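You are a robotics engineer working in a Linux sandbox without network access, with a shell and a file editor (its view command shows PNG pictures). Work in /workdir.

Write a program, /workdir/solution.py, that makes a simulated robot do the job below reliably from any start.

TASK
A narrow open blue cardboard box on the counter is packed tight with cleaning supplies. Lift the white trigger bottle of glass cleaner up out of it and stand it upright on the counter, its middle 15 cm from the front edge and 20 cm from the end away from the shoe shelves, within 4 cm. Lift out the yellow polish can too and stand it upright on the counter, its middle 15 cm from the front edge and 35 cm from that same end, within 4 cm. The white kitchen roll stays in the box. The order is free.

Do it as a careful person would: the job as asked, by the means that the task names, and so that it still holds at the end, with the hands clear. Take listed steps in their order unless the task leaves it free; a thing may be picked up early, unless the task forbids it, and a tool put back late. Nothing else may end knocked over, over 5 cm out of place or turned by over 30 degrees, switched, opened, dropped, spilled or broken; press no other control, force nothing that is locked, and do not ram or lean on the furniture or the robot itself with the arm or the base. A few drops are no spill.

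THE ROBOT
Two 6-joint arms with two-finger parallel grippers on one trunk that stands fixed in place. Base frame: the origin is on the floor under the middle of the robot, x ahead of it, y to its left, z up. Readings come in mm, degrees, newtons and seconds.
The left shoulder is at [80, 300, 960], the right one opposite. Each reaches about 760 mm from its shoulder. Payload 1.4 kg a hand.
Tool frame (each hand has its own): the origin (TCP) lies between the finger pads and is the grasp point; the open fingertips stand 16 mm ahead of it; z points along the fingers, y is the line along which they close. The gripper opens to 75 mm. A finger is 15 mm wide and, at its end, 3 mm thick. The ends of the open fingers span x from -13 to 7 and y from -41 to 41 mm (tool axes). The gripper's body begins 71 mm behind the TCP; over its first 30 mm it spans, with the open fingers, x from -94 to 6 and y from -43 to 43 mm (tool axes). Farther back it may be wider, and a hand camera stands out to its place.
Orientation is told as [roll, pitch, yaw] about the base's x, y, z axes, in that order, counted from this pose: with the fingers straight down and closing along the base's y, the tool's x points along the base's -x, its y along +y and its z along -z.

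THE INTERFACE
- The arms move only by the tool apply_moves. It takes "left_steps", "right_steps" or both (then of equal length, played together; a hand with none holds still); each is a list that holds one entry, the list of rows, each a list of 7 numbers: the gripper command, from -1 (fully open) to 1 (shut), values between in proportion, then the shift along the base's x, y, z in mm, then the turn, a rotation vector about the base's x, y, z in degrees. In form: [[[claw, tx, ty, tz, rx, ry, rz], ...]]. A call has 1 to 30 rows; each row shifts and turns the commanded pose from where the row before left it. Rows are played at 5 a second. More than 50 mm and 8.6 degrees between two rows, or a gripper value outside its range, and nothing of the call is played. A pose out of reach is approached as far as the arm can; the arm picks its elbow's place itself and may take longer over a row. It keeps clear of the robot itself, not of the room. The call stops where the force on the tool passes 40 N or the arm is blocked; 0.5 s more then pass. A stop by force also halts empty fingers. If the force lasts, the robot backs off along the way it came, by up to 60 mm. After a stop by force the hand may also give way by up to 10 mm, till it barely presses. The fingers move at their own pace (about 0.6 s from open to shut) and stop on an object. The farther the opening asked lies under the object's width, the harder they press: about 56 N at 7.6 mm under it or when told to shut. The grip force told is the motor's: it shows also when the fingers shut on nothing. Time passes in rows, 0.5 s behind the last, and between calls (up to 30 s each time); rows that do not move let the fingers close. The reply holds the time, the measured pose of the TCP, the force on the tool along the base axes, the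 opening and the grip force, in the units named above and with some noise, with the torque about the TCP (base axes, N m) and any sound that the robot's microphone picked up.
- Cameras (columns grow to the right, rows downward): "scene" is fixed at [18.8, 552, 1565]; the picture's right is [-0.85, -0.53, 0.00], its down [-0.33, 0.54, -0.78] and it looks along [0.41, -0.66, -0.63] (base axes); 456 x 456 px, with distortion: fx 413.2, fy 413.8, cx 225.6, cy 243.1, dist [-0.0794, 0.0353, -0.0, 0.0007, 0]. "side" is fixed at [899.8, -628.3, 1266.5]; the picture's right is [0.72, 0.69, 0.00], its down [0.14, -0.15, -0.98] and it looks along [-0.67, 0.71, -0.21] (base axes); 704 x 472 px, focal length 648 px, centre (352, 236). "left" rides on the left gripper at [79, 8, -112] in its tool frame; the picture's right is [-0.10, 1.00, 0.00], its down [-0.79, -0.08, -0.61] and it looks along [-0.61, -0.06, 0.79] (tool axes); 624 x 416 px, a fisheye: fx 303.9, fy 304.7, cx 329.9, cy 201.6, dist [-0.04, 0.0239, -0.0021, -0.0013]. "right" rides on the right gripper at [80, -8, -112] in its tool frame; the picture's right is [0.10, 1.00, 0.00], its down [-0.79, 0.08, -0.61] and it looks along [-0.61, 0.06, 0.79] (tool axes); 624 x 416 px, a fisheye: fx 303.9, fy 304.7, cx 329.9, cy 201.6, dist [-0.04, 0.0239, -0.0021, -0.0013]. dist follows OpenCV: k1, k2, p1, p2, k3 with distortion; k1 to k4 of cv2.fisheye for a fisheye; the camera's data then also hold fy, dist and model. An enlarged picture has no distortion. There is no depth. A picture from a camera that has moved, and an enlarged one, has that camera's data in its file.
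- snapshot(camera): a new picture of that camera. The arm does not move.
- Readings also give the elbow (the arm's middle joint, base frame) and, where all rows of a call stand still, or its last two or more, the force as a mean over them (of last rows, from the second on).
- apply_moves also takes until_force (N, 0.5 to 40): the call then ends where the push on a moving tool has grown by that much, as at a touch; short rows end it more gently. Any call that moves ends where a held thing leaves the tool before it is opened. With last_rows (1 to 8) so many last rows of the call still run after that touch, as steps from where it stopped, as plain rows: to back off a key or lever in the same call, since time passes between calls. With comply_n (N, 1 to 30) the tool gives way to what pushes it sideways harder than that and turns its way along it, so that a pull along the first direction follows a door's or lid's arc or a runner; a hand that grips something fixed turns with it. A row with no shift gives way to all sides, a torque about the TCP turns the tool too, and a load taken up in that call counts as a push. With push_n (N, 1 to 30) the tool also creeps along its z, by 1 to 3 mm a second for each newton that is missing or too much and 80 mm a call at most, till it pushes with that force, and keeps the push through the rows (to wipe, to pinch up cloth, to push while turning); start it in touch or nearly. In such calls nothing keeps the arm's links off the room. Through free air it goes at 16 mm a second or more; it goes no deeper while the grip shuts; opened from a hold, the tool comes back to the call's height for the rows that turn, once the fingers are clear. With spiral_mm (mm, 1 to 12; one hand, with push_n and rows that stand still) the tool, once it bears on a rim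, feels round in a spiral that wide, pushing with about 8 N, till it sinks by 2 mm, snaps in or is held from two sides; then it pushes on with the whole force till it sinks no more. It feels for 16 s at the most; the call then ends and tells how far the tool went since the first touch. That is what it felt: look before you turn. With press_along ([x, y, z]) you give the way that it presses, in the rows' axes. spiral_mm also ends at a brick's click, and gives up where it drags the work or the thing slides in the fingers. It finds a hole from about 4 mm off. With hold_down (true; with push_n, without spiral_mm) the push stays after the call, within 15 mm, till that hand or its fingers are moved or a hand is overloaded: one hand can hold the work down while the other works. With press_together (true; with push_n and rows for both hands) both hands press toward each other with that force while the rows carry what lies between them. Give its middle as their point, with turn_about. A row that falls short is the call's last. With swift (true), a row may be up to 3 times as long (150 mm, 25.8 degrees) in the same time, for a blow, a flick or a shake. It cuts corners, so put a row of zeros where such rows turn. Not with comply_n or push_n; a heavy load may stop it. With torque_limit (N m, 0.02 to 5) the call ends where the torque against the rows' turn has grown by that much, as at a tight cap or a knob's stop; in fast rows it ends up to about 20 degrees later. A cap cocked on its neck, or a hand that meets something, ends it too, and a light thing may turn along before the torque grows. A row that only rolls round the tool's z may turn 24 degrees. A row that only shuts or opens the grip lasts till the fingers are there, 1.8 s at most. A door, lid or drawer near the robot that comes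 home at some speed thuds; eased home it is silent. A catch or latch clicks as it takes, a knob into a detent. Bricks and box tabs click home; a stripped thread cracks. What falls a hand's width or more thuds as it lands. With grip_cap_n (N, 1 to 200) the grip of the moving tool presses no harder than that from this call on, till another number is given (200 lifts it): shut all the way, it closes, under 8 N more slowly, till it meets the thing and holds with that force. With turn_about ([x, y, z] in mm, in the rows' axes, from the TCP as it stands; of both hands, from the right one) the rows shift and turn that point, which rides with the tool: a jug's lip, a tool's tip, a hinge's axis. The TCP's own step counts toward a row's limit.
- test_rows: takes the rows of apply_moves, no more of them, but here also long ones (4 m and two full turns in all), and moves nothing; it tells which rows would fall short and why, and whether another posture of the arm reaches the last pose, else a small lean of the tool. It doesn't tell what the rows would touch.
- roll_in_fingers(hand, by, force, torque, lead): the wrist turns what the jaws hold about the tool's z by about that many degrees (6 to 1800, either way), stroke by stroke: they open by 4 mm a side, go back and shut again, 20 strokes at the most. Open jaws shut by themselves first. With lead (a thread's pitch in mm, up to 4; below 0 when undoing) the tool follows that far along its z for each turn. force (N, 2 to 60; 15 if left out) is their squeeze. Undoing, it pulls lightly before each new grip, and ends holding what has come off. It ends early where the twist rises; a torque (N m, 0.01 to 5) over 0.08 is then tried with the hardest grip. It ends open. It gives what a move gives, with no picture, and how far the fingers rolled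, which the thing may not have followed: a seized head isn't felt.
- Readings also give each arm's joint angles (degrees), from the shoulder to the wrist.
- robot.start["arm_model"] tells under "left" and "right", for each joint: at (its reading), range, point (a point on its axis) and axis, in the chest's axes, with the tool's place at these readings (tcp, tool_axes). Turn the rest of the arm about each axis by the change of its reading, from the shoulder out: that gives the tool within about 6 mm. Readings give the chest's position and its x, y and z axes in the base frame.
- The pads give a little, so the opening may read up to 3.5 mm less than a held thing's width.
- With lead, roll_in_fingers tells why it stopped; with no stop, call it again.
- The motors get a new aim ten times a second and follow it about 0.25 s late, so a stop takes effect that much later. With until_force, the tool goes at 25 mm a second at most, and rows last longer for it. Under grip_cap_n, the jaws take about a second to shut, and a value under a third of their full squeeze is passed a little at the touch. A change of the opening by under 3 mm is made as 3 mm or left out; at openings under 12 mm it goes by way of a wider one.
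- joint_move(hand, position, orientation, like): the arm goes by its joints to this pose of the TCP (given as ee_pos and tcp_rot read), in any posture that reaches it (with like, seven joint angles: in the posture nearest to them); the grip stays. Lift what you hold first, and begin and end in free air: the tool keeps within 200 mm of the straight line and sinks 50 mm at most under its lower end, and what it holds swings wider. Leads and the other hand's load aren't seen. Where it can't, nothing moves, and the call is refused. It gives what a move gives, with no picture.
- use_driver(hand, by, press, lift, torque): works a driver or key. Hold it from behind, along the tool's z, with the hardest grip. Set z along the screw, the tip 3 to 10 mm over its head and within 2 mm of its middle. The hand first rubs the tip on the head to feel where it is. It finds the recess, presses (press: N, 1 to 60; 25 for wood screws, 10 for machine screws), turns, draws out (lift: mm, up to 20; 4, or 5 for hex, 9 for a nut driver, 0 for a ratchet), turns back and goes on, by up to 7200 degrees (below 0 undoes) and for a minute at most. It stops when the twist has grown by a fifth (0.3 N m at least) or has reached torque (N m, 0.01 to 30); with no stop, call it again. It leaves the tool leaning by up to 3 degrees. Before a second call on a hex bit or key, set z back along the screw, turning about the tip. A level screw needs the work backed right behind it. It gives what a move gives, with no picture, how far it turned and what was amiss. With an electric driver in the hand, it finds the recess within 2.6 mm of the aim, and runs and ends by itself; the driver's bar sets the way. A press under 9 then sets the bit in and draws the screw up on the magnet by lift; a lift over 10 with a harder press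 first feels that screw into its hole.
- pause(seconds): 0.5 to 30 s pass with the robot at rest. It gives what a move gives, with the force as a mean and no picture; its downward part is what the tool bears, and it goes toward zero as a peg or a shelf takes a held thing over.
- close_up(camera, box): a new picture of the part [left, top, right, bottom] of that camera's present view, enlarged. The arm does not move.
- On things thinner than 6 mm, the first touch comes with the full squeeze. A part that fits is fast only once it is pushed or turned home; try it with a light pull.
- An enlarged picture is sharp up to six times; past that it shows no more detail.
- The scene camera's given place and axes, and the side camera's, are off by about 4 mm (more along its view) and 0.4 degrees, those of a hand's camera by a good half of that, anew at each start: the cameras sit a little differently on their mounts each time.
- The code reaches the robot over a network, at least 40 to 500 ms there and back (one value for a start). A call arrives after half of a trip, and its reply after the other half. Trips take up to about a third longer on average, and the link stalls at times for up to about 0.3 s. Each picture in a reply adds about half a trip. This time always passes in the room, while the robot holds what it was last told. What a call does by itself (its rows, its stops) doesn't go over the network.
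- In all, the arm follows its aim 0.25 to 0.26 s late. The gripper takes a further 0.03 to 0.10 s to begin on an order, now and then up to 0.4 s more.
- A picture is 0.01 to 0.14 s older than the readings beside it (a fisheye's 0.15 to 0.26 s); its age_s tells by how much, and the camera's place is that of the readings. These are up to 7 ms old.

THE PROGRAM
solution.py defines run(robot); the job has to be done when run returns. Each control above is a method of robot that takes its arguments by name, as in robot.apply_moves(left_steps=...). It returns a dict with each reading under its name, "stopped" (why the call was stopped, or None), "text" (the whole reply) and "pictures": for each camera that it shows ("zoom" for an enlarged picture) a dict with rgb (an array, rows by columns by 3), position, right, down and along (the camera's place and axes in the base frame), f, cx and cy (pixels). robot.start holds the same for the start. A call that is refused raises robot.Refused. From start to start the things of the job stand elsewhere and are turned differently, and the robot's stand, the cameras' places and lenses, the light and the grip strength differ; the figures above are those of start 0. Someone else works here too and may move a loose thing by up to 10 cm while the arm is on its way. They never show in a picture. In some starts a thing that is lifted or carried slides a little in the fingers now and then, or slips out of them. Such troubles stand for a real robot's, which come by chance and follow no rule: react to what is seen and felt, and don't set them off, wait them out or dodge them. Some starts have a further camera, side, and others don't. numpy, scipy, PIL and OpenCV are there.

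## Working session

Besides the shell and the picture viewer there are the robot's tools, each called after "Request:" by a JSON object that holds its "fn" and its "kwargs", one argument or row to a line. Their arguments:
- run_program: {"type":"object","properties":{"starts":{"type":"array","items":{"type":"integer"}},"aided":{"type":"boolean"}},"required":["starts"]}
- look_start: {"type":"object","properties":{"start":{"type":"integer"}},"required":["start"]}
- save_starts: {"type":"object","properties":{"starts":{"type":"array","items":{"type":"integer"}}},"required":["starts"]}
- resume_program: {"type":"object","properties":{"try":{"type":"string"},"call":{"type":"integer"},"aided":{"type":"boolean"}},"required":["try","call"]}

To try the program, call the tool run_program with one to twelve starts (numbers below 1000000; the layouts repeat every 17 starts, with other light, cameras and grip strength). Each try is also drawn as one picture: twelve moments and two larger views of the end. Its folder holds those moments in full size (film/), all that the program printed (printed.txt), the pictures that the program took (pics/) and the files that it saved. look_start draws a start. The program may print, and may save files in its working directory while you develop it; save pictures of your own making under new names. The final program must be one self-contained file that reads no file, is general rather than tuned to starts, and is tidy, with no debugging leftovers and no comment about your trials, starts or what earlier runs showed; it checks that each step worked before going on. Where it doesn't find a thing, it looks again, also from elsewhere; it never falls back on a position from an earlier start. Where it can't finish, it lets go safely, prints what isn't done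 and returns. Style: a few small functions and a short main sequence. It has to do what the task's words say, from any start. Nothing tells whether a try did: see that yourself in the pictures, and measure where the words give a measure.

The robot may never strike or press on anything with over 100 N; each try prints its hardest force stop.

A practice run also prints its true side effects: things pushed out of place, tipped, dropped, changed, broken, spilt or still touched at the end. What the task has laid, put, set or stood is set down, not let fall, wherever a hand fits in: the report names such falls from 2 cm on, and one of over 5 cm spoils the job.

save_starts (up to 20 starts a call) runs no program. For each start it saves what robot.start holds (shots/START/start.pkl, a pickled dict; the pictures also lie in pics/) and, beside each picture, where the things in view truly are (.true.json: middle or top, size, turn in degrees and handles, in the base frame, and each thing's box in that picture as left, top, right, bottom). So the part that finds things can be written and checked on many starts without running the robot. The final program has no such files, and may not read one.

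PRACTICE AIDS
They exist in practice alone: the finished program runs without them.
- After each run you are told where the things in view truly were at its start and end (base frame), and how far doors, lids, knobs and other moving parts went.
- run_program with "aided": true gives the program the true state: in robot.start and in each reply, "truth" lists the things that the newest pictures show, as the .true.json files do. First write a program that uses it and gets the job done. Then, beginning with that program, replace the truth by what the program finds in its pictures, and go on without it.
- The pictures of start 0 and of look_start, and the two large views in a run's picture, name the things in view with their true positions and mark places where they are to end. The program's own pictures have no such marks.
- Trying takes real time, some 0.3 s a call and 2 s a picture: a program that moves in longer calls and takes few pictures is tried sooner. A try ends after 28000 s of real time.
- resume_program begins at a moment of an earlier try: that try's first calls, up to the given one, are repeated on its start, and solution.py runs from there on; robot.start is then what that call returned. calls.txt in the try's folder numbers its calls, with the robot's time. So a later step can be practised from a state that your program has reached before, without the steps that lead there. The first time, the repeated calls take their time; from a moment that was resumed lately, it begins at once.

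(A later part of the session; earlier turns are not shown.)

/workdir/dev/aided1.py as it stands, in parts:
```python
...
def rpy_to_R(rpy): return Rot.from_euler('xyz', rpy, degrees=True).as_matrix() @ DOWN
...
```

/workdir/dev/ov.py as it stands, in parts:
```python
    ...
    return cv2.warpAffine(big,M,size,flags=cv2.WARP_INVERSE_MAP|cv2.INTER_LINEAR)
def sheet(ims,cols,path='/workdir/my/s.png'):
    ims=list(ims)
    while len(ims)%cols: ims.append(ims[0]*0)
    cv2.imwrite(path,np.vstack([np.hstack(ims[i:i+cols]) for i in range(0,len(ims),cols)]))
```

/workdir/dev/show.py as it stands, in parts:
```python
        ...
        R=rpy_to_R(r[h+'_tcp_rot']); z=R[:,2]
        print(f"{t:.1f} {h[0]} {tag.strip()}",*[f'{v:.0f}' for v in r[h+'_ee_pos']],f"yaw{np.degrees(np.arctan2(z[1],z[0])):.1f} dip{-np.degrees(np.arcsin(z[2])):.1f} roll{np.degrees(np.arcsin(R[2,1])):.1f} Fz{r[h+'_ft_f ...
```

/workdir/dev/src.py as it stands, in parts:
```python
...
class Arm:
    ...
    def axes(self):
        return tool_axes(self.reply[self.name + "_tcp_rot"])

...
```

Request:
{"fn": "resume_program", "kwargs": {
  "try": "014_start1",
  "call": 80
}}

```text
start 1: the program ran to its end; ended at 354 s after 130 calls; force stops 0; side effects: glass spray is still touched; picture: runs/016_start1/film.png
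truly, at the start (base frame, mm): glass cleaner bottle middle [497.0, 142.0, 1029.0], turned 0.0 degrees; stock counter top [760.0, 510.0, 890.0], turned -90.0 degrees; furniture polish can middle [493.0, 39.0, 991.0], turned 120.0 degrees; kitchen roll middle [500.0, 241.0, 1009.0], turned -90.0 degrees; dune sandal box middle [500.0, 157.0, 937.0], turned 0.0 degrees; glass cleaner bottle trigger middle [461.0, 142.0, 1119.0], turned to -0.0 degrees (shut 0.0, open 20.0); top care unit drawer middle [601.0, -170.0, 761.0], slid to 0.0 (shut 0.0, open 465.0); lid middle [493.0, 39.0, 1084.0], turned 120.0 degrees; shoe gauge middle [695.0, 230.0, 910.0], turned -90.0 degrees; dust cloth middle [705.0, -395.0, 893.0], its own corners [[639.0, -341.0, 891.0], [638.0, -346.0, 893.0], [641.0, -346.0, 894.0], [645.0, -341.0, 896.0]], 27% lying open; right stock cupboard door middle [409.0, 328.0, 479.0], turned to 0.0 degrees (shut 0.0, open 108.0); second care unit drawer middle [601.0, -170.0, 610.0], slid to 0.0 (shut 0.0, open 465.0); new hold card middle [725.0, -210.0, 890.0], turned -86.0 degrees; crepe suede brush middle [700.0, -105.0, 905.0], turned -6.0 degrees
truly, at the end (base frame, mm): glass cleaner bottle middle [498.0, -77.0, 1054.0], turned 3.0 degrees; stock counter top [760.0, 510.0, 890.0], turned -90.0 degrees; furniture polish can middle [493.0, 39.0, 991.0], turned 120.0 degrees; kitchen roll middle [500.0, 241.0, 1009.0], turned -90.0 degrees; glass cleaner bottle trigger middle [461.0, -71.0, 1144.0], turned to -0.0 degrees (shut 0.0, open 20.0); lid middle [493.0, 39.0, 1084.0], turned 120.0 degrees; crepe suede brush middle [700.0, -105.0, 905.0], turned -6.0 degrees; foam applicator middle [700.0, -15.0, 903.0]; dune sandal box middle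 [500.0, 157.0, 937.0], turned 0.0 degrees; gauge slider middle [715.0, 72.0, 915.0], slid to -0.0 (shut 0.0, open 100.0); new hold card middle [725.0, -210.0, 890.0], turned -86.0 degrees; VOID stamp middle [830.0, -50.0, 929.0], turned -85.0 degrees; top care unit drawer middle [601.0, -170.0, 761.0], slid to 0.0 (shut 0.0, open 465.0); HELD stamp middle [835.0, 40.0, 926.0], turned -98.0 degrees; shoe gauge middle [695.0, 230.0, 910.0], turned -90.0 degrees; dust cloth middle [705.0, -395.0, 893.0], its own corners [[639.0, -341.0, 891.0], [638.0, -346.0, 893.0], [641.0, -346.0, 894.0], [645.0, -341.0, 896.0]], 27% lying open
truly, parts that move: glass cleaner bottle trigger turns from 0 (shut) to 20 (open) degrees: -0 at the start, -0 to -0 on the way, -0 at the end; top care unit drawer slides from 0 (shut) to 465 (open) mm: 0 at the start, 0 to 0 on the way, 0 at the end; right stock cupboard door turns from 0 (shut) to 108 (open) degrees: 0 at the start, 0 to 0 on the way, 0 at the end; second care unit drawer slides from 0 (shut) to 465 (open) mm: 0 at the start, 0 to 0 on the way, 0 at the end; parcel scale tare button slides from 0 (shut) to 2 (open) mm: -0 at the start, -0 to -0 on the way, -0 at the end; gauge slider slides from 0 (shut) to 100 (open) mm: -0 at the start, -0 to -0 on the way, -0 at the end; scanner trigger slides from 0 (shut) to 5 (open) mm: -0 at the start, -0 to -0 on the way, -0 at the end; printer power switch turns from -12 (shut) to 12 (open) degrees: 12 at the start, 12 to 12 on the way, 12 at the end
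y40 43/1.3/F-6 40/1.6/F-11 41/1.7/F-4 39/1.5/F-13 39/1.5/F-4 40/1.5/F-10 40/1.5/F-4 40/1.5/F-9 40/1.6/F-7 40/1.6/F-11 40/1.6/F-4 40/1.7/F-11 z 1160.0
y2 1/0.2/F-9 2/0.2/F-10 1/0.2/F-10 1/0.1/F-11 2/0.1/F-9 1/0.0/F-10 1/0.1/F-9 1/0.1/F-9 1/0.0/F-9 1/0.0/F-10 1/0.1/F-9 1/0.1/F-8 z 1163.5
y10 B . . 8/0.3/F-8 5/0.3/F-6 6/0.2/F-9 7/0.2/F-6 7/0.3/F-9 7/0.3/F-5 6/0.3/F-9 6/0.2/F-7 7/0.1/F-8 6/0.1/F-5 6/0.2/F-10 z 1153.2
z20 25/1.4/F-12 B . . B . . . b . . B . b . . 15/0.2/F-12 16/0.5/F-6 19/0.7/F-13 B . . 16/0.5/F-12 B . . 18/0.6/F-14 12/0.2/F-3 z 1150.7
x30 25/0.8/F-11 25/0.6/F-8 26/0.9/F-7 25/0.7/F-4 24/0.7/F-11 25/0.8/F-4 25/0.9/F-9 25/0.9/F-5 25/1.0/F-10 24/0.9/F-8 24/0.8/F-11 24/0.7/F-5 z 1150.2
y40roll1 41/0.5/F-6 39/0.9/F-10 B . . 37/1.4/F-9 38/0.8/F-5 38/0.4/F-8 37/0.4/F-4 37/0.6/F-13 39/0.9/F-6 39/1.2/F-9 39/1.1/F-5 40/1.2/F-12 z 1147.8
y40yaw8 37/8.3/F-4 33/7.1/F-11 33/7.4/F-6 33/7.7/F-8 34/7.4/F-5 34/6.9/F-11 34/7.0/F-5 34/7.2/F-14 34/7.4/F-5 34/7.5/F-8 34/7.4/F-6 33/7.2/F-11 z 1154.7
yaw8 10/8.7/F-6 6/7.5/F-12 6/7.7/F-6 6/7.7/F-12 6/7.6/F-6 6/7.8/F-11 7/7.7/F-9 7/7.8/F-11 7/7.9/F-10 7/8.0/F-10 8/7.9/F-5 8/7.8/F-11 z 1148.7
pitch3 12/4.2/F-6 10/3.3/F-10 11/3.2/F-5 12/3.4/F-11 14/3.5/F-5 14/3.6/F-14 13/3.5/F-6 13/3.6/F-11 12/3.6/F-4 12/3.5/F-10 B . . 9/3.5/F-11 z 1145.2
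```

```bash
cd /workdir; cat > dev/blk.py <<'E'
import pickle,numpy as np,sys,cv2
sys.path.insert(0,'dev'); from base import *
im=np.full((900,1500,3),255,np.uint8)
for j,s in enumerate((1,9,12)):
    L=pickle.load(open(f'runs/014_start{s}/log.pkl','rb')); aim={}; last={}
    for h in('left','right'): r=L[0][2]; aim[h]=[np.array(r[h+'_ee_pos']),rpy_to_R(r[h+'_tcp_rot'])]; last[h]=r
    for tag,h,r,kw in L:
        if not kw: continue
        rows=np.array(kw[h+'_steps'][0]); aim[h][0]=aim[h][0]+rows[:,1:4].sum(0); aim[h][1]=Rot.from_rotvec(rows[:,4:].sum(0),degrees=True).as_matrix()@aim[h][1]
        p,R=np.array(r[h+'_ee_pos']),rpy_to_R(r[h+'_tcp_rot']); lag=aim[h][0]-p
        X=lambda l:int(j*500+220+l*2)
        if r['stopped']:
            lg=aim[h][0]-last[h][h+'_ee_pos']; cv2.drawMarker(im,(X(lg[2]),440-np.random.randint(20)),(0,0,255),1,6)
            aim[h]=[p,R]
        else:
            col=(255,0,0) if rows[:,3].sum()>0 else (0,150,0)
            cv2.circle(im,(X(lag[2]),int(420-np.linalg.norm(r[h+'_ft_force'])*20)),2,col,-1)
            cv2.circle(im,(X(lag[2]),int(670-r[h+'_ft_force'][2]*14)),2,col,-1)
        last[h]=r
    for l in range(-100,130,20): cv2.putText(im,str(l),(int(j*500+210+l*2),460),0,0.35,(0,0,0))
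for f in range(0,21,2): cv2.line(im,(0,420-f*20),(1500,420-f*20),(220,220,220)); cv2.putText(im,str(f),(0,420-f*20),0,0.4,(0,0,0))
for f in range(-15,15,5): cv2.line(im,(0,670-f*14),(1500,670-f*14),(220,220,220)); cv2.putText(im,str(f),(0,670-f*14),0,0.4,(0,0,0))
cv2.imwrite('my/s.png',im)
E
python dev/blk.py
```

```text
(no output)
```

View /workdir/my/s.png

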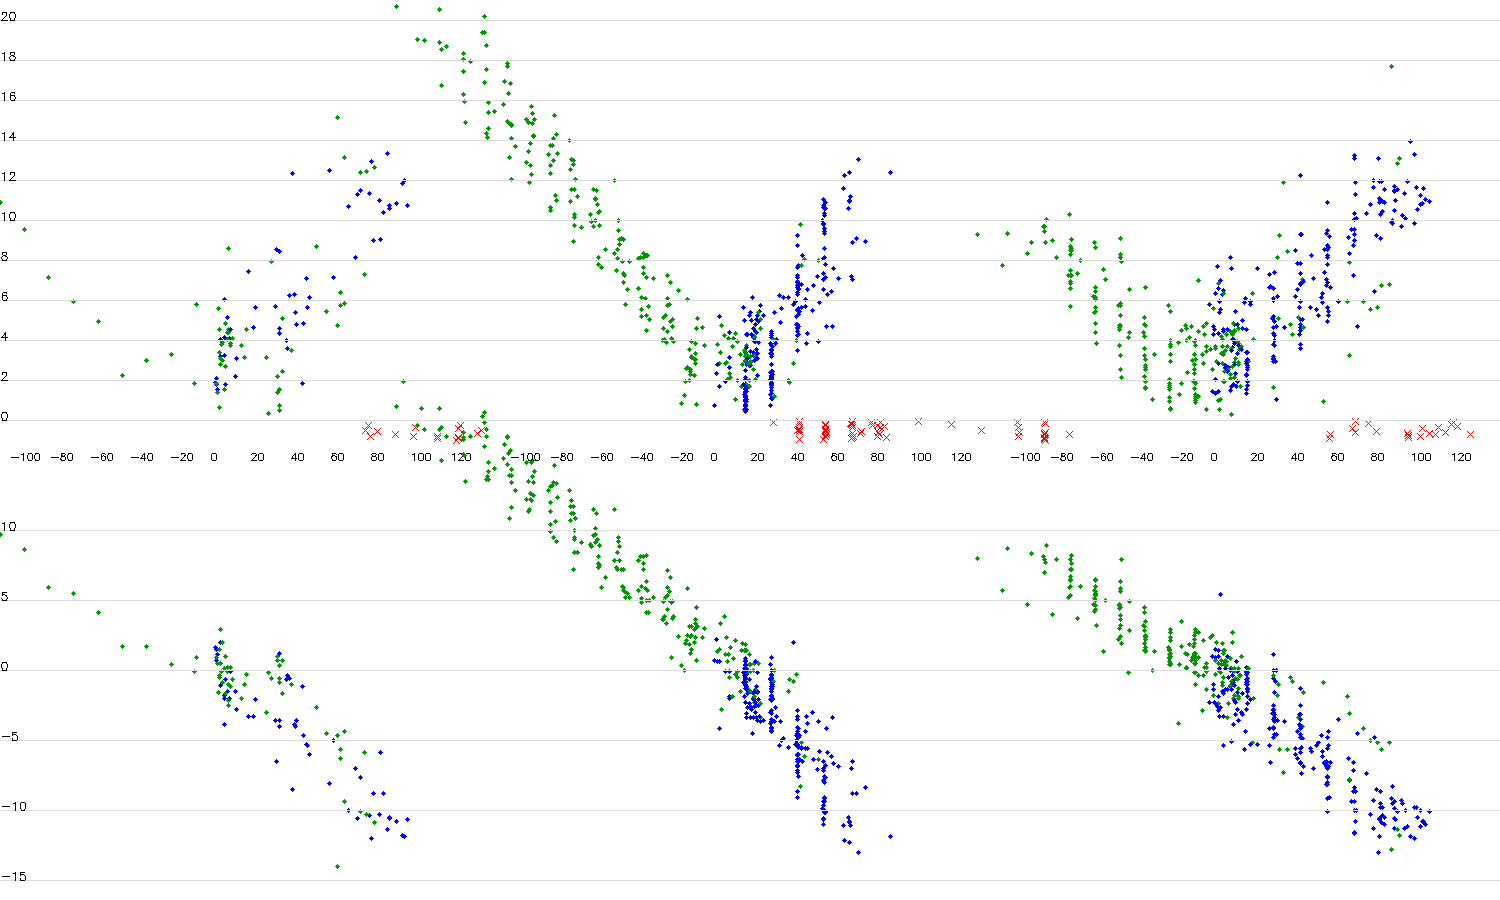

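```bash
cd /workdir; cat > solution.py <<'E'
import numpy as np, pickle
from scipy.spatial.transform import Rotation as Rot
H='right'
def R_(r): return Rot.from_euler('xyz',r[H+'_tcp_rot'],degrees=True)
def run(robot):
    S=dict(r=robot.start); p0=np.array(robot.start[H+'_ee_pos']); R0=R_(robot.start); LOG=[]
    def call(parts,tag,**kw):
        rows=[]
        for d,rv,n in parts: rows+=[[1.0,*[float(v)/n for v in d],*[float(v)/n for v in rv]]]*n
        S['r']=r=robot.apply_moves(**{H+'_steps':[rows]},**kw); LOG.append((tag,rows,r)); return r
    def recover():
        for k in range(6):
            r=S['r']
            if r['stopped']: call([((0,0,110),(0,-13,0),4)],'rec')
            else:
                e=p0-r[H+'_ee_pos']
                if np.linalg.norm(e)<12: return
                call([(e-[0,0,12],(R0*R_(r).inv()).as_rotvec(degrees=True),3),((0,0,12),(0,0,0),2)],'rec2')
    Z=(0,0,0)
    def F(r): return 'B' if r['stopped'] else '%.0f|%.0f'%(r[H+'_ee_pos'][2]-p0[2],np.linalg.norm(r[H+'_ft_force']))
    V={'down3':lambda:call([((0,0,-15),Z,3)],'down3'),
       'down30':lambda:call([((0,0,-15),Z,30)],'down30'),
       'down+up':lambda:call([((0,0,-27),Z,3),((0,0,12),Z,2)],'downup'),
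       'net0':lambda:call([((0,0,20),Z,2),((0,0,-20),Z,2)],'net0'),
       'tiny':lambda:[call([((0,0,-2),Z,1)],'tiny') for _ in range(7) if not S['r']['stopped']][-1],
       'joint':lambda:jm()}
    def jm():
        r=S['r']; p=np.array(r[H+'_ee_pos'])
        S['r']=r=robot.joint_move(hand=H,position=[float(v) for v in p+[0,-20,70]],orientation=[float(v) for v in (Rot.from_euler('y',-12,degrees=True)*R0).as_euler('xyz',degrees=True)]); LOG.append(('joint',None,r))
        print(r[H+'_ee_pos'],r[H+'_tcp_rot'],r['stopped'],r['text'].split('\n')[-1]); return r
    try:
      for name,f in V.items():
        out=[]
        for i in range(5 if name!='joint' else 3):
            a=call([((0,0,15),Z,3)],'up'); out.append('u'+F(a))
            if not a['stopped']: out.append(F(f()))
            recover()
        print(name,*out)
    finally: pickle.dump(LOG,open('log.pkl','wb'))
E
```

```text
(no output)
```

Request:
{"fn": "resume_program", "kwargs": {
  "try": "014_start1",
  "call": 80
}}

```text
start 1: the program ran to its end; ended at 387 s after 121 calls; force stops 0; side effects: glass spray is still touched; picture: runs/017_start1/film.png
truly, at the start (base frame, mm): glass cleaner bottle middle [497.0, 142.0, 1029.0], turned 0.0 degrees; stock counter top [760.0, 510.0, 890.0], turned -90.0 degrees; furniture polish can middle [493.0, 39.0, 991.0], turned 120.0 degrees; kitchen roll middle [500.0, 241.0, 1009.0], turned -90.0 degrees; dune sandal box middle [500.0, 157.0, 937.0], turned 0.0 degrees; glass cleaner bottle trigger middle [461.0, 142.0, 1119.0], turned to -0.0 degrees (shut 0.0, open 20.0); top care unit drawer middle [601.0, -170.0, 761.0], slid to 0.0 (shut 0.0, open 465.0); lid middle [493.0, 39.0, 1084.0], turned 120.0 degrees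; shoe gauge middle [695.0, 230.0, 910.0], turned -90.0 degrees; dust cloth middle [705.0, -395.0, 893.0], its own corners [[639.0, -341.0, 891.0], [638.0, -346.0, 893.0], [641.0, -346.0, 894.0], [645.0, -341.0, 896.0]], 27% lying open; right stock cupboard door middle [409.0, 328.0, 479.0], turned to 0.0 degrees (shut 0.0, open 108.0); second care unit drawer middle [601.0, -170.0, 610.0], slid to 0.0 (shut 0.0, open 465.0); new hold card middle [725.0, -210.0, 890.0], turned -86.0 degrees; crepe suede brush middle [700.0, -105.0, 905.0], turned -6.0 degrees
truly, at the end (base frame, mm): glass cleaner bottle middle [509.0, -79.0, 1056.0], turned 11.0 degrees; stock counter top [760.0, 510.0, 890.0], turned -90.0 degrees; furniture polish can middle [493.0, 39.0, 991.0], turned 120.0 degrees; kitchen roll middle [500.0, 241.0, 1009.0], turned -90.0 degrees; glass cleaner bottle trigger middle [465.0, -78.0, 1143.0], turned to -0.0 degrees (shut 0.0, open 20.0); lid middle [493.0, 39.0, 1084.0], turned 120.0 degrees; crepe suede brush middle [700.0, -105.0, 905.0], turned -6.0 degrees; foam applicator middle [700.0, -15.0, 903.0]; dune sandal box middle [500.0, 157.0, 937.0], turned 0.0 degrees; gauge slider middle [715.0, 72.0, 915.0], slid to -0.0 (shut 0.0, open 100.0); new hold card middle [725.0, -210.0, 890.0], turned -86.0 degrees; VOID stamp middle [830.0, -50.0, 929.0], turned -85.0 degrees; HELD stamp middle [835.0, 40.0, 926.0], turned -98.0 degrees; shoe gauge middle [695.0, 230.0, 910.0], turned -90.0 degrees; dust cloth middle [705.0, -395.0, 893.0], its own corners [[639.0, -341.0, 891.0], [638.0, -346.0, 893.0], [641.0, -346.0, 894.0], [645.0, -341.0, 896.0]], 27% lying open
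truly, parts that move: glass cleaner bottle trigger turns from 0 (shut) to 20 (open) degrees: -0 at the start, -0 to -0 on the way, -0 at the end; top care unit drawer slides from 0 (shut) to 465 (open) mm: 0 at the start, 0 to 0 on the way, 0 at the end; right stock cupboard door turns from 0 (shut) to 108 (open) degrees: 0 at the start, 0 to 0 on the way, 0 at the end; second care unit drawer slides from 0 (shut) to 465 (open) mm: 0 at the start, 0 to 0 on the way, 0 at the end; gauge slider slides from 0 (shut) to 100 (open) mm: -0 at the start, -0 to -0 on the way, -0 at the end; scanner trigger slides from 0 (shut) to 5 (open) mm: -0 at the start, -0 to -0 on the way, -0 at the end
down3 u16|11 B u16|11 B u16|11 B u17|12 B u18|12 B
down30 u16|12 B u18|11 B u5|15 B u16|13 B u18|12 B
down+up u18|11 -2|11 u16|15 0|13 u18|11 -2|11 u16|12 0|11 u19|11 -1|14
net0 u18|10 B u17|12 B u20|11 B u18|12 B u21|12 B
tiny u19|13 B u20|12 B u15|12 B u15|12 B u17|10 B
[513.8, -84.6, 1164.5] [-85.5, -82.5, 88.4] None stops so far: 20
[512.3, -85.3, 1157.8] [-84.5, -82.5, 87.5] None stops so far: 20
[513.2, -87.1, 1161.6] [-87.4, -82.8, 90.2] None stops so far: 20
joint u18|15 9|6 u11|13 3|9 u14|13 6|9
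```

```bash
cd /workdir; ls; ls dev runs; cat dev/src.py
```

```text
dev
my
pics
runs
shots
solution.py
start0
dev:
aided1.py
base.py
blk.py
calib.py
edge.py
edge2.py
ev.py
kin.py
layouts.py
mont.py
ov.py
plans.py
rep.py
see.py
show.py
src.py
wrap.py

runs:
002_start12
004_start3
005_start3
006_start12
007_start12
008_start12
009_start1
009_start29
009_start5
009_start9
010_start29
011_start1
012_start5
013_start5
014_start1
014_start12
014_start9
015_start9
016_start1
017_start1
"""Lift the glass cleaner and the polish can out of the box and stand them on the counter.

Lengths are in mm and angles in degrees, in the robot's base frame. A thing's pose is the
place of its grip point followed by its roll, pitch and yaw.
"""
from collections import namedtuple

import cv2
import numpy as np
from scipy.optimize import minimize
from scipy.spatial.transform import Rotation

UP = np.array([0.0, 0.0, 1.0])
COUNTER_HEIGHT = 890
RAIL_WIDTH = 36       # from the counter's front edge to where the wood shows behind the brass rail
OVER_RIM = 122        # lift that clears the box's rim
OVER_COUNTER = 42     # lift for carrying over the bare counter
NEAR_ENOUGH = 22      # a thing seen farther than this from its goal is taken up again
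FINE = 3              # outlines are drawn at this many samples a pixel
PLAIN, EITHER, COLOURED = 0, 1, 2


# ---------------------------------------------------------------- geometry

def unit(vector):
    return vector / np.linalg.norm(vector)


def heading(yaw):
    return np.array([np.cos(np.radians(yaw)), np.sin(np.radians(yaw)), 0.0])


def bearing(vector):
    return np.degrees(np.arctan2(vector[1], vector[0]))


def turned(angles):
    return Rotation.from_euler("xyz", angles, degrees=True).as_matrix()


def tool_axes(angles):
    return turned(angles) @ np.diag([-1.0, 1.0, -1.0])


def pointing(yaw, dip):
    """Tool axes for fingers that close sideways and point `dip` below the horizontal."""
    return tool_axes([0, dip - 90, yaw])


def project(picture, points):
    offset = points - picture["position"]
    x, y, z = (offset @ picture[axis] for axis in ("right", "down", "along"))
    k = picture.get("dist", np.zeros(4))
    if picture.get("model") == "fisheye":
        radius = np.maximum(np.hypot(x, y), 1e-9)
        angle = np.arctan2(radius, z)
        scale = angle * np.polyval([k[3], k[2], k[1], k[0], 1], angle ** 2) / radius
    else:
        z = np.maximum(z, 1.0)
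        scale = np.polyval([k[1], k[0], 1], (x * x + y * y) / z ** 2) / z
    return np.stack([picture["cx"] + picture["f"] * x * scale,
                     picture["cy"] + picture.get("fy", picture["f"]) * y * scale], -1)


def sight_line(picture, column, row):
    """Direction of a pixel of a hand camera, near enough for a first guess."""
    sideways = ((column - picture["cx"]) * picture["right"]
                + (row - picture["cy"]) * picture["down"]) / picture["f"]
    angle = np.linalg.norm(sideways)
    return np.sinc(angle / np.pi) * sideways + np.cos(angle) * picture["along"]


# ---------------------------------------------------------------- the two things

def teal(red, green, blue):
    return np.clip(3.3 * (np.minimum(green, blue) - red) / (green + red + 20), 0, 1)


def yellow(red, green, blue):
    off_hue = np.maximum(0, abs(red - green) - 0.3 * green)
    mask = np.clip(2.5 * (green - blue - 2 * off_hue) / (green + 15) - 0.35, 0, 1)
    return cv2.morphologyEx(mask, cv2.MORPH_CLOSE, np.ones((1, 9)))  # bridges highlights


def drum(*rings):
    return np.array([radius * heading(angle) + height * UP
                     for radius, height in rings for angle in range(0, 360, 15)])


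def slab(half_width, *corners):
    return np.array([[x, y, z] for x, z in corners for y in (-half_width, half_width)])


# parts: convex pieces, measured from the middle of the foot, in the order they hide each other
# crest: how far the topmost coloured point stands toward the viewer, and how high
# way_out: how far to draw back and then go to the right to be clear of the box and its contents
Thing = namedtuple("Thing", "name colour parts crest round grip_height dip width way_out")

BOTTLE = Thing(
    "glass cleaner bottle", teal,
    parts=[(drum((11, 226), (11, 242)), EITHER),                                       # stem
           (drum((16.5, 210), (16.5, 226.3)), COLOURED),                               # collar
           (drum((14, 195), (14, 210)), PLAIN),                                        # neck
           (slab(6.4, (-47.2, 202.5), (-40, 202.5), (-36, 247), (-44.2, 247), (-48.2, 222)),
            COLOURED),                                                                 # trigger
           (slab(7.2, (-58.5, 254), (-46, 254), (-46, 268), (-58.5, 268)), COLOURED)],  # nozzle
    crest=(58, 268), round=False, grip_height=216, dip=0, width=32, way_out=(135, 205))

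CAN = Thing(
    "polish can", yellow,
    parts=[(drum((27.7, 164), (26.9, 213), (23.7, 215.5)), COLOURED),                  # cap
           (drum((28.2, 160.2), (28.2, 164)), PLAIN),                                  # seam
           (drum((28.2, 152), (28.2, 160.2)), COLOURED),                               # shoulder
           (drum((28.2, 90), (28.2, 152)), EITHER)],                                   # label
    crest=(26, 215), round=True, grip_height=133, dip=15, width=56, way_out=(65, 130))


# ---------------------------------------------------------------- seeing

class Sighting:
    """Matches a thing's outline against its colour in one picture of a hand camera."""

    def __init__(self, picture, thing):
        self.picture, self.thing = picture, thing
        rgb = picture["rgb"].astype(np.float32)
        pixels = rgb[::4, ::4].reshape(-1, 3)
        level = pixels.mean(1)
        white = np.median(pixels[(level >= np.median(level)) & (pixels.max(1) < 254)], axis=0)
        self.mask = thing.colour(*cv2.split(rgb * (white.mean() / white)))
        # The black gripper may hide a part, so dark pixels count little against a match.
        lit = np.clip((cv2.blur(rgb.max(2), (3, 3)) - 30) / 25, 0.1, 1)
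        self.hit = cv2.resize(self.mask, None, fx=FINE, fy=FINE)
        self.miss = cv2.resize((1 - self.mask) * lit, None, fx=FINE, fy=FINE)

    def draw(self, pose):
        """The parts as seen at this pose, with the matching cut-outs of `hit` and `miss`."""
        axes = turned(pose[3:])
        foot = pose[:3] - self.thing.grip_height * axes[:, 2]
        outlines = [(project(self.picture, foot + points @ axes.T) + 0.5) * FINE - 0.5
                    for points, _ in self.thing.parts]
        corners, size = np.vstack(outlines), np.array(self.hit.shape[::-1])
        low = np.clip(corners.min(0) - 20, 0, size - 2).astype(int)
        high = np.clip(corners.max(0) + 20, low + 2, size).astype(int)
        canvas = np.zeros((high - low)[::-1], np.uint8)
        for outline, (_, kind) in zip(outlines, self.thing.parts):
            hull = cv2.convexHull(((outline - low) * 16).astype(np.int32))
            cv2.fillConvexPoly(canvas, hull, kind, shift=4)
        window = np.s_[low[1]:high[1], low[0]:high[0]]
        return canvas, self.hit[window], self.miss[window]

    def score(self, pose):
        canvas, hit, miss = self.draw(pose)
        return float(hit[canvas != PLAIN].sum() - miss[canvas == COLOURED].sum())

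    def quality(self, pose):
        """Near 1 where the colour fills the outline and ends at it."""
        canvas, hit, miss = self.draw(pose)
        inside = canvas == COLOURED
        around = (cv2.dilate(canvas, np.ones((31, 31))) != PLAIN) & (canvas == PLAIN)
        good = hit[inside].sum()
        bad = miss[inside].sum() + hit[around].sum() + 0.2 * (inside.sum() - good)
        return good / (good + bad + 1)

    def guesses(self):
        """For each large patch of the colour, the best pose with the crest at the patch's top."""
        _, labels, stats, _ = cv2.connectedComponentsWithStats((self.mask > 0.5).astype(np.uint8))
        forward, height = self.thing.crest
        for patch in 1 + np.argsort(-stats[1:, cv2.CC_STAT_AREA])[:8]:
            rows, columns = np.nonzero(labels == patch)
            # The hand cameras see the room upside down.
            line = sight_line(self.picture, columns[rows >= rows.max() - 3].mean(), rows.max())
            poses = []
            for distance in np.geomspace(110, 700, 20):
                crest = self.picture["position"] + distance * line
                if len(rows) < 25 or abs(crest[2] - height - COUNTER_HEIGHT) > 100:
                    continue
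                for yaw in bearing(line) + np.array([0] if self.thing.round else range(-60, 61, 20)):
                    grip = crest + forward * heading(yaw) - (height - self.thing.grip_height) * UP
                    poses.append(np.array([*grip, 0, 0, yaw]))
            if poses:
                yield max(poses, key=self.score)

    def refine(self, pose):
        along = unit(pose[:3] - self.picture["position"])
        across = unit(np.cross(along, UP))
        steps = np.diag([0.0, 0, 0, 4, 4, 8])
        steps[:3, :3] = 3 * across, 3 * np.cross(across, along), 12 * along
        steps = steps[:5] if self.thing.round else steps
        simplex = np.vstack([np.zeros(len(steps)), np.eye(len(steps))])
        for _ in range(3):
            best = minimize(lambda v: -self.score(pose + v @ steps), simplex[0], method="Nelder-Mead",
                            options=dict(initial_simplex=simplex, xatol=0.05, fatol=10, maxfev=200))
            pose = pose + best.x @ steps
        return pose


def locate(picture, thing, expected=None):
    """Pose of the thing if it stands upright in this picture, else None."""
    sighting = Sighting(picture, thing)
    poses = sorted(sighting.guesses(), key=sighting.quality)[-2:]
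    if expected is not None:
        poses.append(expected)
    poses = [pose for pose in map(sighting.refine, poses)
             if sighting.quality(pose) > 0.6 and np.hypot(*pose[3:5]) < 15]
    return max(poses, key=sighting.quality, default=None)


def plan_view(picture, origin, inward, along, depths, spans):
    """The counter's plane seen from above: how much each spot looks like wood, and how bright."""
    spots = origin + depths[:, None, None] * inward + spans[None, :, None] * along
    rgb = cv2.remap(picture["rgb"], project(picture, spots).astype(np.float32), None, cv2.INTER_LINEAR)
    red, green, _ = cv2.split(cv2.GaussianBlur(rgb.astype(np.float32), (0, 0), 2, sigmaY=0.5))
    orange = red - green
    usual = max(np.percentile(orange[red >= min(60, red.max())], 85), 10)
    wood = np.clip((orange / usual - 0.5) / 0.35, 0, 1)
    return wood, green / max(np.median(green[wood >= 0.9 * wood.max()]), 1)


def wood_border(wood, outside, depths, spans):
    """Depth at which `outside` gives way to wood, and over what length it does."""
    step = cv2.blur(wood, (1, 10), anchor=(0, 0)) * cv2.blur(outside, (1, 10), anchor=(0, 9))
    lengths = (step ** 2).sum(1) * (spans[1] - spans[0])
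    return depths[lengths.argmax()], lengths.max()


def front_edge(picture):
    """A point on the counter's front edge and the yaw of the way in from it, or None."""
    depths, spans, origin = np.arange(200, 750, 2.0), np.arange(-600, 700, 4.0), COUNTER_HEIGHT * UP
    borders = []
    for yaw in np.arange(-8, 8.1, 0.5):
        wood, light = plan_view(picture, origin, heading(yaw), heading(yaw + 90), depths, spans)
        rail = (1 - wood) * np.clip(2 * light - 0.6, 0, 1)
        borders.append((*wood_border(wood, rail, depths, spans), yaw))
    depth, length, yaw = max(borders, key=lambda border: border[1])
    return (origin + (depth - RAIL_WIDTH) * heading(yaw), yaw) if length > 120 else None


def right_end(picture, edge, yaw):
    """The corner where the front edge meets the counter's right end, or None."""
    depths, spans = np.arange(-800, -100, 2.0), np.arange(60, 200, 2.0)
    wood, light = plan_view(picture, edge, heading(yaw + 90), heading(yaw), depths, spans)
    depth, length = wood_border(wood, (1 - wood) * (light > 0.01), depths, spans)
    return edge + depth * heading(yaw + 90) if length > 25 else None


# ---------------------------------------------------------------- an arm

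class Slipped(Exception):
    """The thing has left the fingers or has slid in them."""


class Arm:
    """One arm. Its joints are soft, so every move starts from the measured pose."""

    def __init__(self, robot, name):
        self.robot, self.name, self.reply = robot, name, robot.start
        self.side = 1 if name == "left" else -1
        self.base = np.array([60.0, 300.0 * self.side, 960.0])
        self.claw = -1.0
        self.sag = 0.0  # how far the load keeps the hand below its command

    @property
    def position(self):
        return np.array(self.reply[self.name + "_ee_pos"], float)

    @property
    def axes(self):
        return tool_axes(self.reply[self.name + "_tcp_rot"])

    @property
    def width(self):
        return self.reply[self.name + "_grip_width"]

    def stretch(self, position, axes):
        """Share of the arm's full length that this pose takes under load."""
        wrist = position - 44 * axes[:, 0] - 166 * axes[:, 2] - self.base
        outward = heading(bearing(wrist))
        link = unit(np.array([axes[:, 2] @ outward, axes[2, 2]]))
        return np.linalg.norm([wrist @ outward - 20, wrist[2] + 35] - 74 * link) / 516

    def play(self, rows):
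        # A closing still row lets the lagging arm arrive.
        rows = [[float(value) for value in row] for row in rows + [[self.claw, 0, 0, 0, 0, 0, 0]]]
        self.reply = self.robot.apply_moves(**{self.name + "_steps": [rows]})

    def move(self, position, axes, pace=30):
        """One straight move of at most `pace` a row."""
        shift = position - self.position
        turn = Rotation.from_matrix(axes @ self.axes.T).as_rotvec(degrees=True)
        count = int(np.clip(np.ceil(max(np.linalg.norm(shift) / pace, np.linalg.norm(turn) / 6)), 1, 29))
        self.play([[self.claw, *shift / count, *turn / count]] * count)
        if not self.reply["stopped"]:
            self.sag += position[2] - self.position[2]

    def reach(self, position, axes, pace=30, within=3):
        for _ in range(3):
            self.move(position, axes, pace)
            if self.reply["stopped"] or np.linalg.norm(self.position - position) < within:
                break
        return np.linalg.norm(self.position - position) < within + 10

    def jaws(self, claw):
        ramp = np.linspace(1 - self.width / 37.5, claw, 7)[1:]
        self.claw = claw
        self.play([[np.clip(value, -1, 1), 0, 0, 0, 0, 0, 0] for value in ramp])

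    def picture(self):
        return self.robot.snapshot(camera=self.name)["pictures"][self.name]

    def unfold(self):
        """Up from the start pose, which is below the counter's edge."""
        x, y, z = self.position
        self.move(np.array([min(x - 20, 280), y, max(z, 1000)]), pointing(0, 60))

    def perch(self, inward=-20):
        """Drawn in with the camera facing the counter; by default out of the other arm's way."""
        yaw = -self.side * inward
        self.move(self.base + 225 * heading(yaw) + 170 * UP, pointing(yaw, 10))


# ---------------------------------------------------------------- finding the goals and the things

def find_corner(robot, arm):
    """The counter's front corner on the right, away from the shoe shelves, and its yaw."""
    front = front_edge(robot.start["pictures"]["scene"])
    for camera in ("scene", "side"):
        if front is None and camera in robot.start["pictures"]:
            front = front_edge(robot.snapshot(camera=camera)["pictures"][camera])
    if front is None:
        return None
    edge, yaw = front
    for y in (-330, -450, -220):
        arm.move(np.array([280, y, 1080.0]), pointing(0, 65))
        corner = right_end(arm.picture(), edge, yaw)
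        if corner is not None:
            # From right above the end, an error in the hand's height doesn't shift it.
            arm.reach(corner + 80 * heading(yaw) + 35 * heading(yaw + 90) + 100 * UP, pointing(yaw, 55), within=8)
            corner = right_end(arm.picture(), edge, yaw)
        if corner is not None:
            return corner, yaw
    return None


def search(arms, thing):
    for inward in (20, -10, 50):
        for arm in arms:
            arm.perch(inward)
            pose = locate(arm.picture(), thing)
            arm.perch()
            if pose is not None:
                return pose
    return None


# ---------------------------------------------------------------- handling

def grip_yaw(thing, pose):
    """The bottle is taken from its nozzle's side, the can square to the box."""
    return 0.0 if thing.round else pose[5]


def route(arm, thing, pose, boxed, spot, spot_yaw):
    """Way points (place, yaw) from over the thing to over the spot."""
    yaw = grip_yaw(thing, pose)
    hover = (np.array([spot[0], spot[1], pose[2] + OVER_COUNTER]), spot_yaw)
    if not boxed:
        return [(pose[:3] + OVER_COUNTER * UP, yaw), hover]
    back, aside = thing.way_out
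    high = pose[:3] + OVER_RIM * UP
    drawn = high - [back, 0, 0]
    clear = drawn - [0, min(aside, pose[1] - spot[1]), 0]
    return [(high, yaw), (drawn, yaw), (clear, bearing(clear - arm.base) / 2), hover]


def choose(arms, thing, pose, boxed, goal):
    """Arm, spot and yaw: the goal if one arm reaches it all the way, else a spot between the arms."""
    past_box = pose[1] - thing.way_out[1] if boxed else 0
    between = [np.array([goal[0] - back, min(y, past_box)]) for back, y in ((10, -60), (45, 0))]
    options = [(arm, goal, -arm.side * turn) for turn in (0, 10, 20) for arm in arms]
    options += [(arm, spot, -arm.side * turn) for turn in (0, 10, 20) for spot in between for arm in arms]

    def stretch(option):
        arm = option[0]
        return max(arm.stretch(place, pointing(yaw, thing.dip))
                   for place, yaw in route(arm, thing, pose, boxed, *option[1:]))

    return min(options, key=lambda option: max(stretch(option), 0.945))


def approach(arm, thing, pose):
    """Bring the open fingers round the thing, looking again at each stop. Gives its pose or None."""
    gaps = [140, 90, 50]
    for _ in range(8):
        yaw = grip_yaw(thing, pose)
        arm.reach(pose[:3] - gaps[0] * heading(yaw), pointing(yaw, thing.dip), within=gaps[0] / 15)
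        seen = locate(arm.picture(), thing, pose)
        if seen is None:
            return None
        change, pose = np.linalg.norm(seen[:3] - pose[:3]), seen
        if change < gaps[0] / 4:
            gaps.pop(0)
        if not gaps:
            yaw = grip_yaw(thing, pose)
            arrived = arm.reach(pose[:3] - 3 * heading(yaw), pointing(yaw, thing.dip), pace=12)
            return pose if arrived else None
    return None


def loaded_move(arm, position, axes, width, pace):
    before = arm.position[2]
    arm.move(position, axes, pace)
    sprang_up = arm.position[2] > max(before, position[2]) + 25
    if arm.width < width - 1.5 or sprang_up:
        raise Slipped


def lift(arm, top, axes, width):
    """Take up the weight in small steps, so that the yielding wrist keeps the thing upright."""
    start = arm.position[2]
    for _ in range(30):
        height = arm.position[2]
        if height > top[2] - 6:
            return
        step = 14 if height < start + 20 else 25
        loaded_move(arm, np.array([top[0], top[1], min(height + step, top[2])]), axes, width, 10)
    raise Slipped


def carry(arm, thing, way, width):
    """Follow the way points in short legs, making up for the changing sag after each."""
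    lift(arm, way[0][0], pointing(way[0][1], thing.dip), width)
    for (start, start_yaw), (end, end_yaw) in zip(way, way[1:]):
        legs = int(np.ceil(np.linalg.norm(end - start) / 55))
        if legs:
            arm.picture()
        for share in np.linspace(0, 1, legs + 1)[1:]:
            axes = pointing(start_yaw + share * (end_yaw - start_yaw), thing.dip)
            loaded_move(arm, start + share * (end - start), axes, width, 18)
    arm.picture()


def set_down(arm, spot, axes):
    """Lower until the weight is off the hand, then let go."""
    for _ in range(30):
        if arm.sag < 5 or arm.width < 5:
            break
        arm.move(np.array([spot[0], spot[1], arm.position[2] - 13]), axes, pace=7)
    arm.picture()
    arm.jaws(-1.0)


def withdraw(arm, thing):
    yaw = bearing(arm.axes[:, 2])
    arm.move(arm.position - 130 * heading(yaw), pointing(yaw, thing.dip), pace=18)


def transfer(arm, thing, pose, boxed, spot, spot_yaw):
    """Take the thing and stand it on the spot. False if it had to be let go before."""
    pose = approach(arm, thing, pose)
    if pose is None:
        return False
    arm.picture()
    arm.jaws(1.0)
    arm.sag = 0.0
    arm.picture()
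    try:
        if abs(arm.width - thing.width) > 5:
            raise Slipped
        carry(arm, thing, route(arm, thing, pose, boxed, spot, spot_yaw), arm.width)
    except Slipped:
        set_down(arm, arm.position, pointing(bearing(arm.axes[:, 2]), thing.dip))
        return False
    set_down(arm, spot, pointing(spot_yaw, thing.dip))
    return True


def stand_on_goal(arms, thing, goal):
    boxed, pose = True, None
    for _ in range(7):
        if pose is None:
            pose = search(arms, thing)
        if pose is None:
            return False
        if not boxed and np.linalg.norm(pose[:2] - goal[:2]) < NEAR_ENOUGH:
            return True
        arm, spot, spot_yaw = choose(arms, thing, pose, boxed, goal)
        if transfer(arm, thing, pose, boxed, spot, spot_yaw):
            boxed = False
        withdraw(arm, thing)
        pose = locate(arm.picture(), thing)
        arm.perch()
    return False


def run(robot):
    left, right = arms = Arm(robot, "left"), Arm(robot, "right")
    for arm in arms:
        arm.unfold()
    left.perch()
    counter = find_corner(robot, right)
    right.perch()
    if counter is None:
        print("Not done: the counter's edges weren't found, so nothing was moved.")
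        return
    corner, yaw = counter
    for thing, from_end in ((BOTTLE, 200), (CAN, 350)):
        goal = corner + 150 * heading(yaw) + from_end * heading(yaw + 90)
        if not stand_on_goal(arms, thing, goal):
            print(f"Not done: the {thing.name} doesn't stand in its place.")
```

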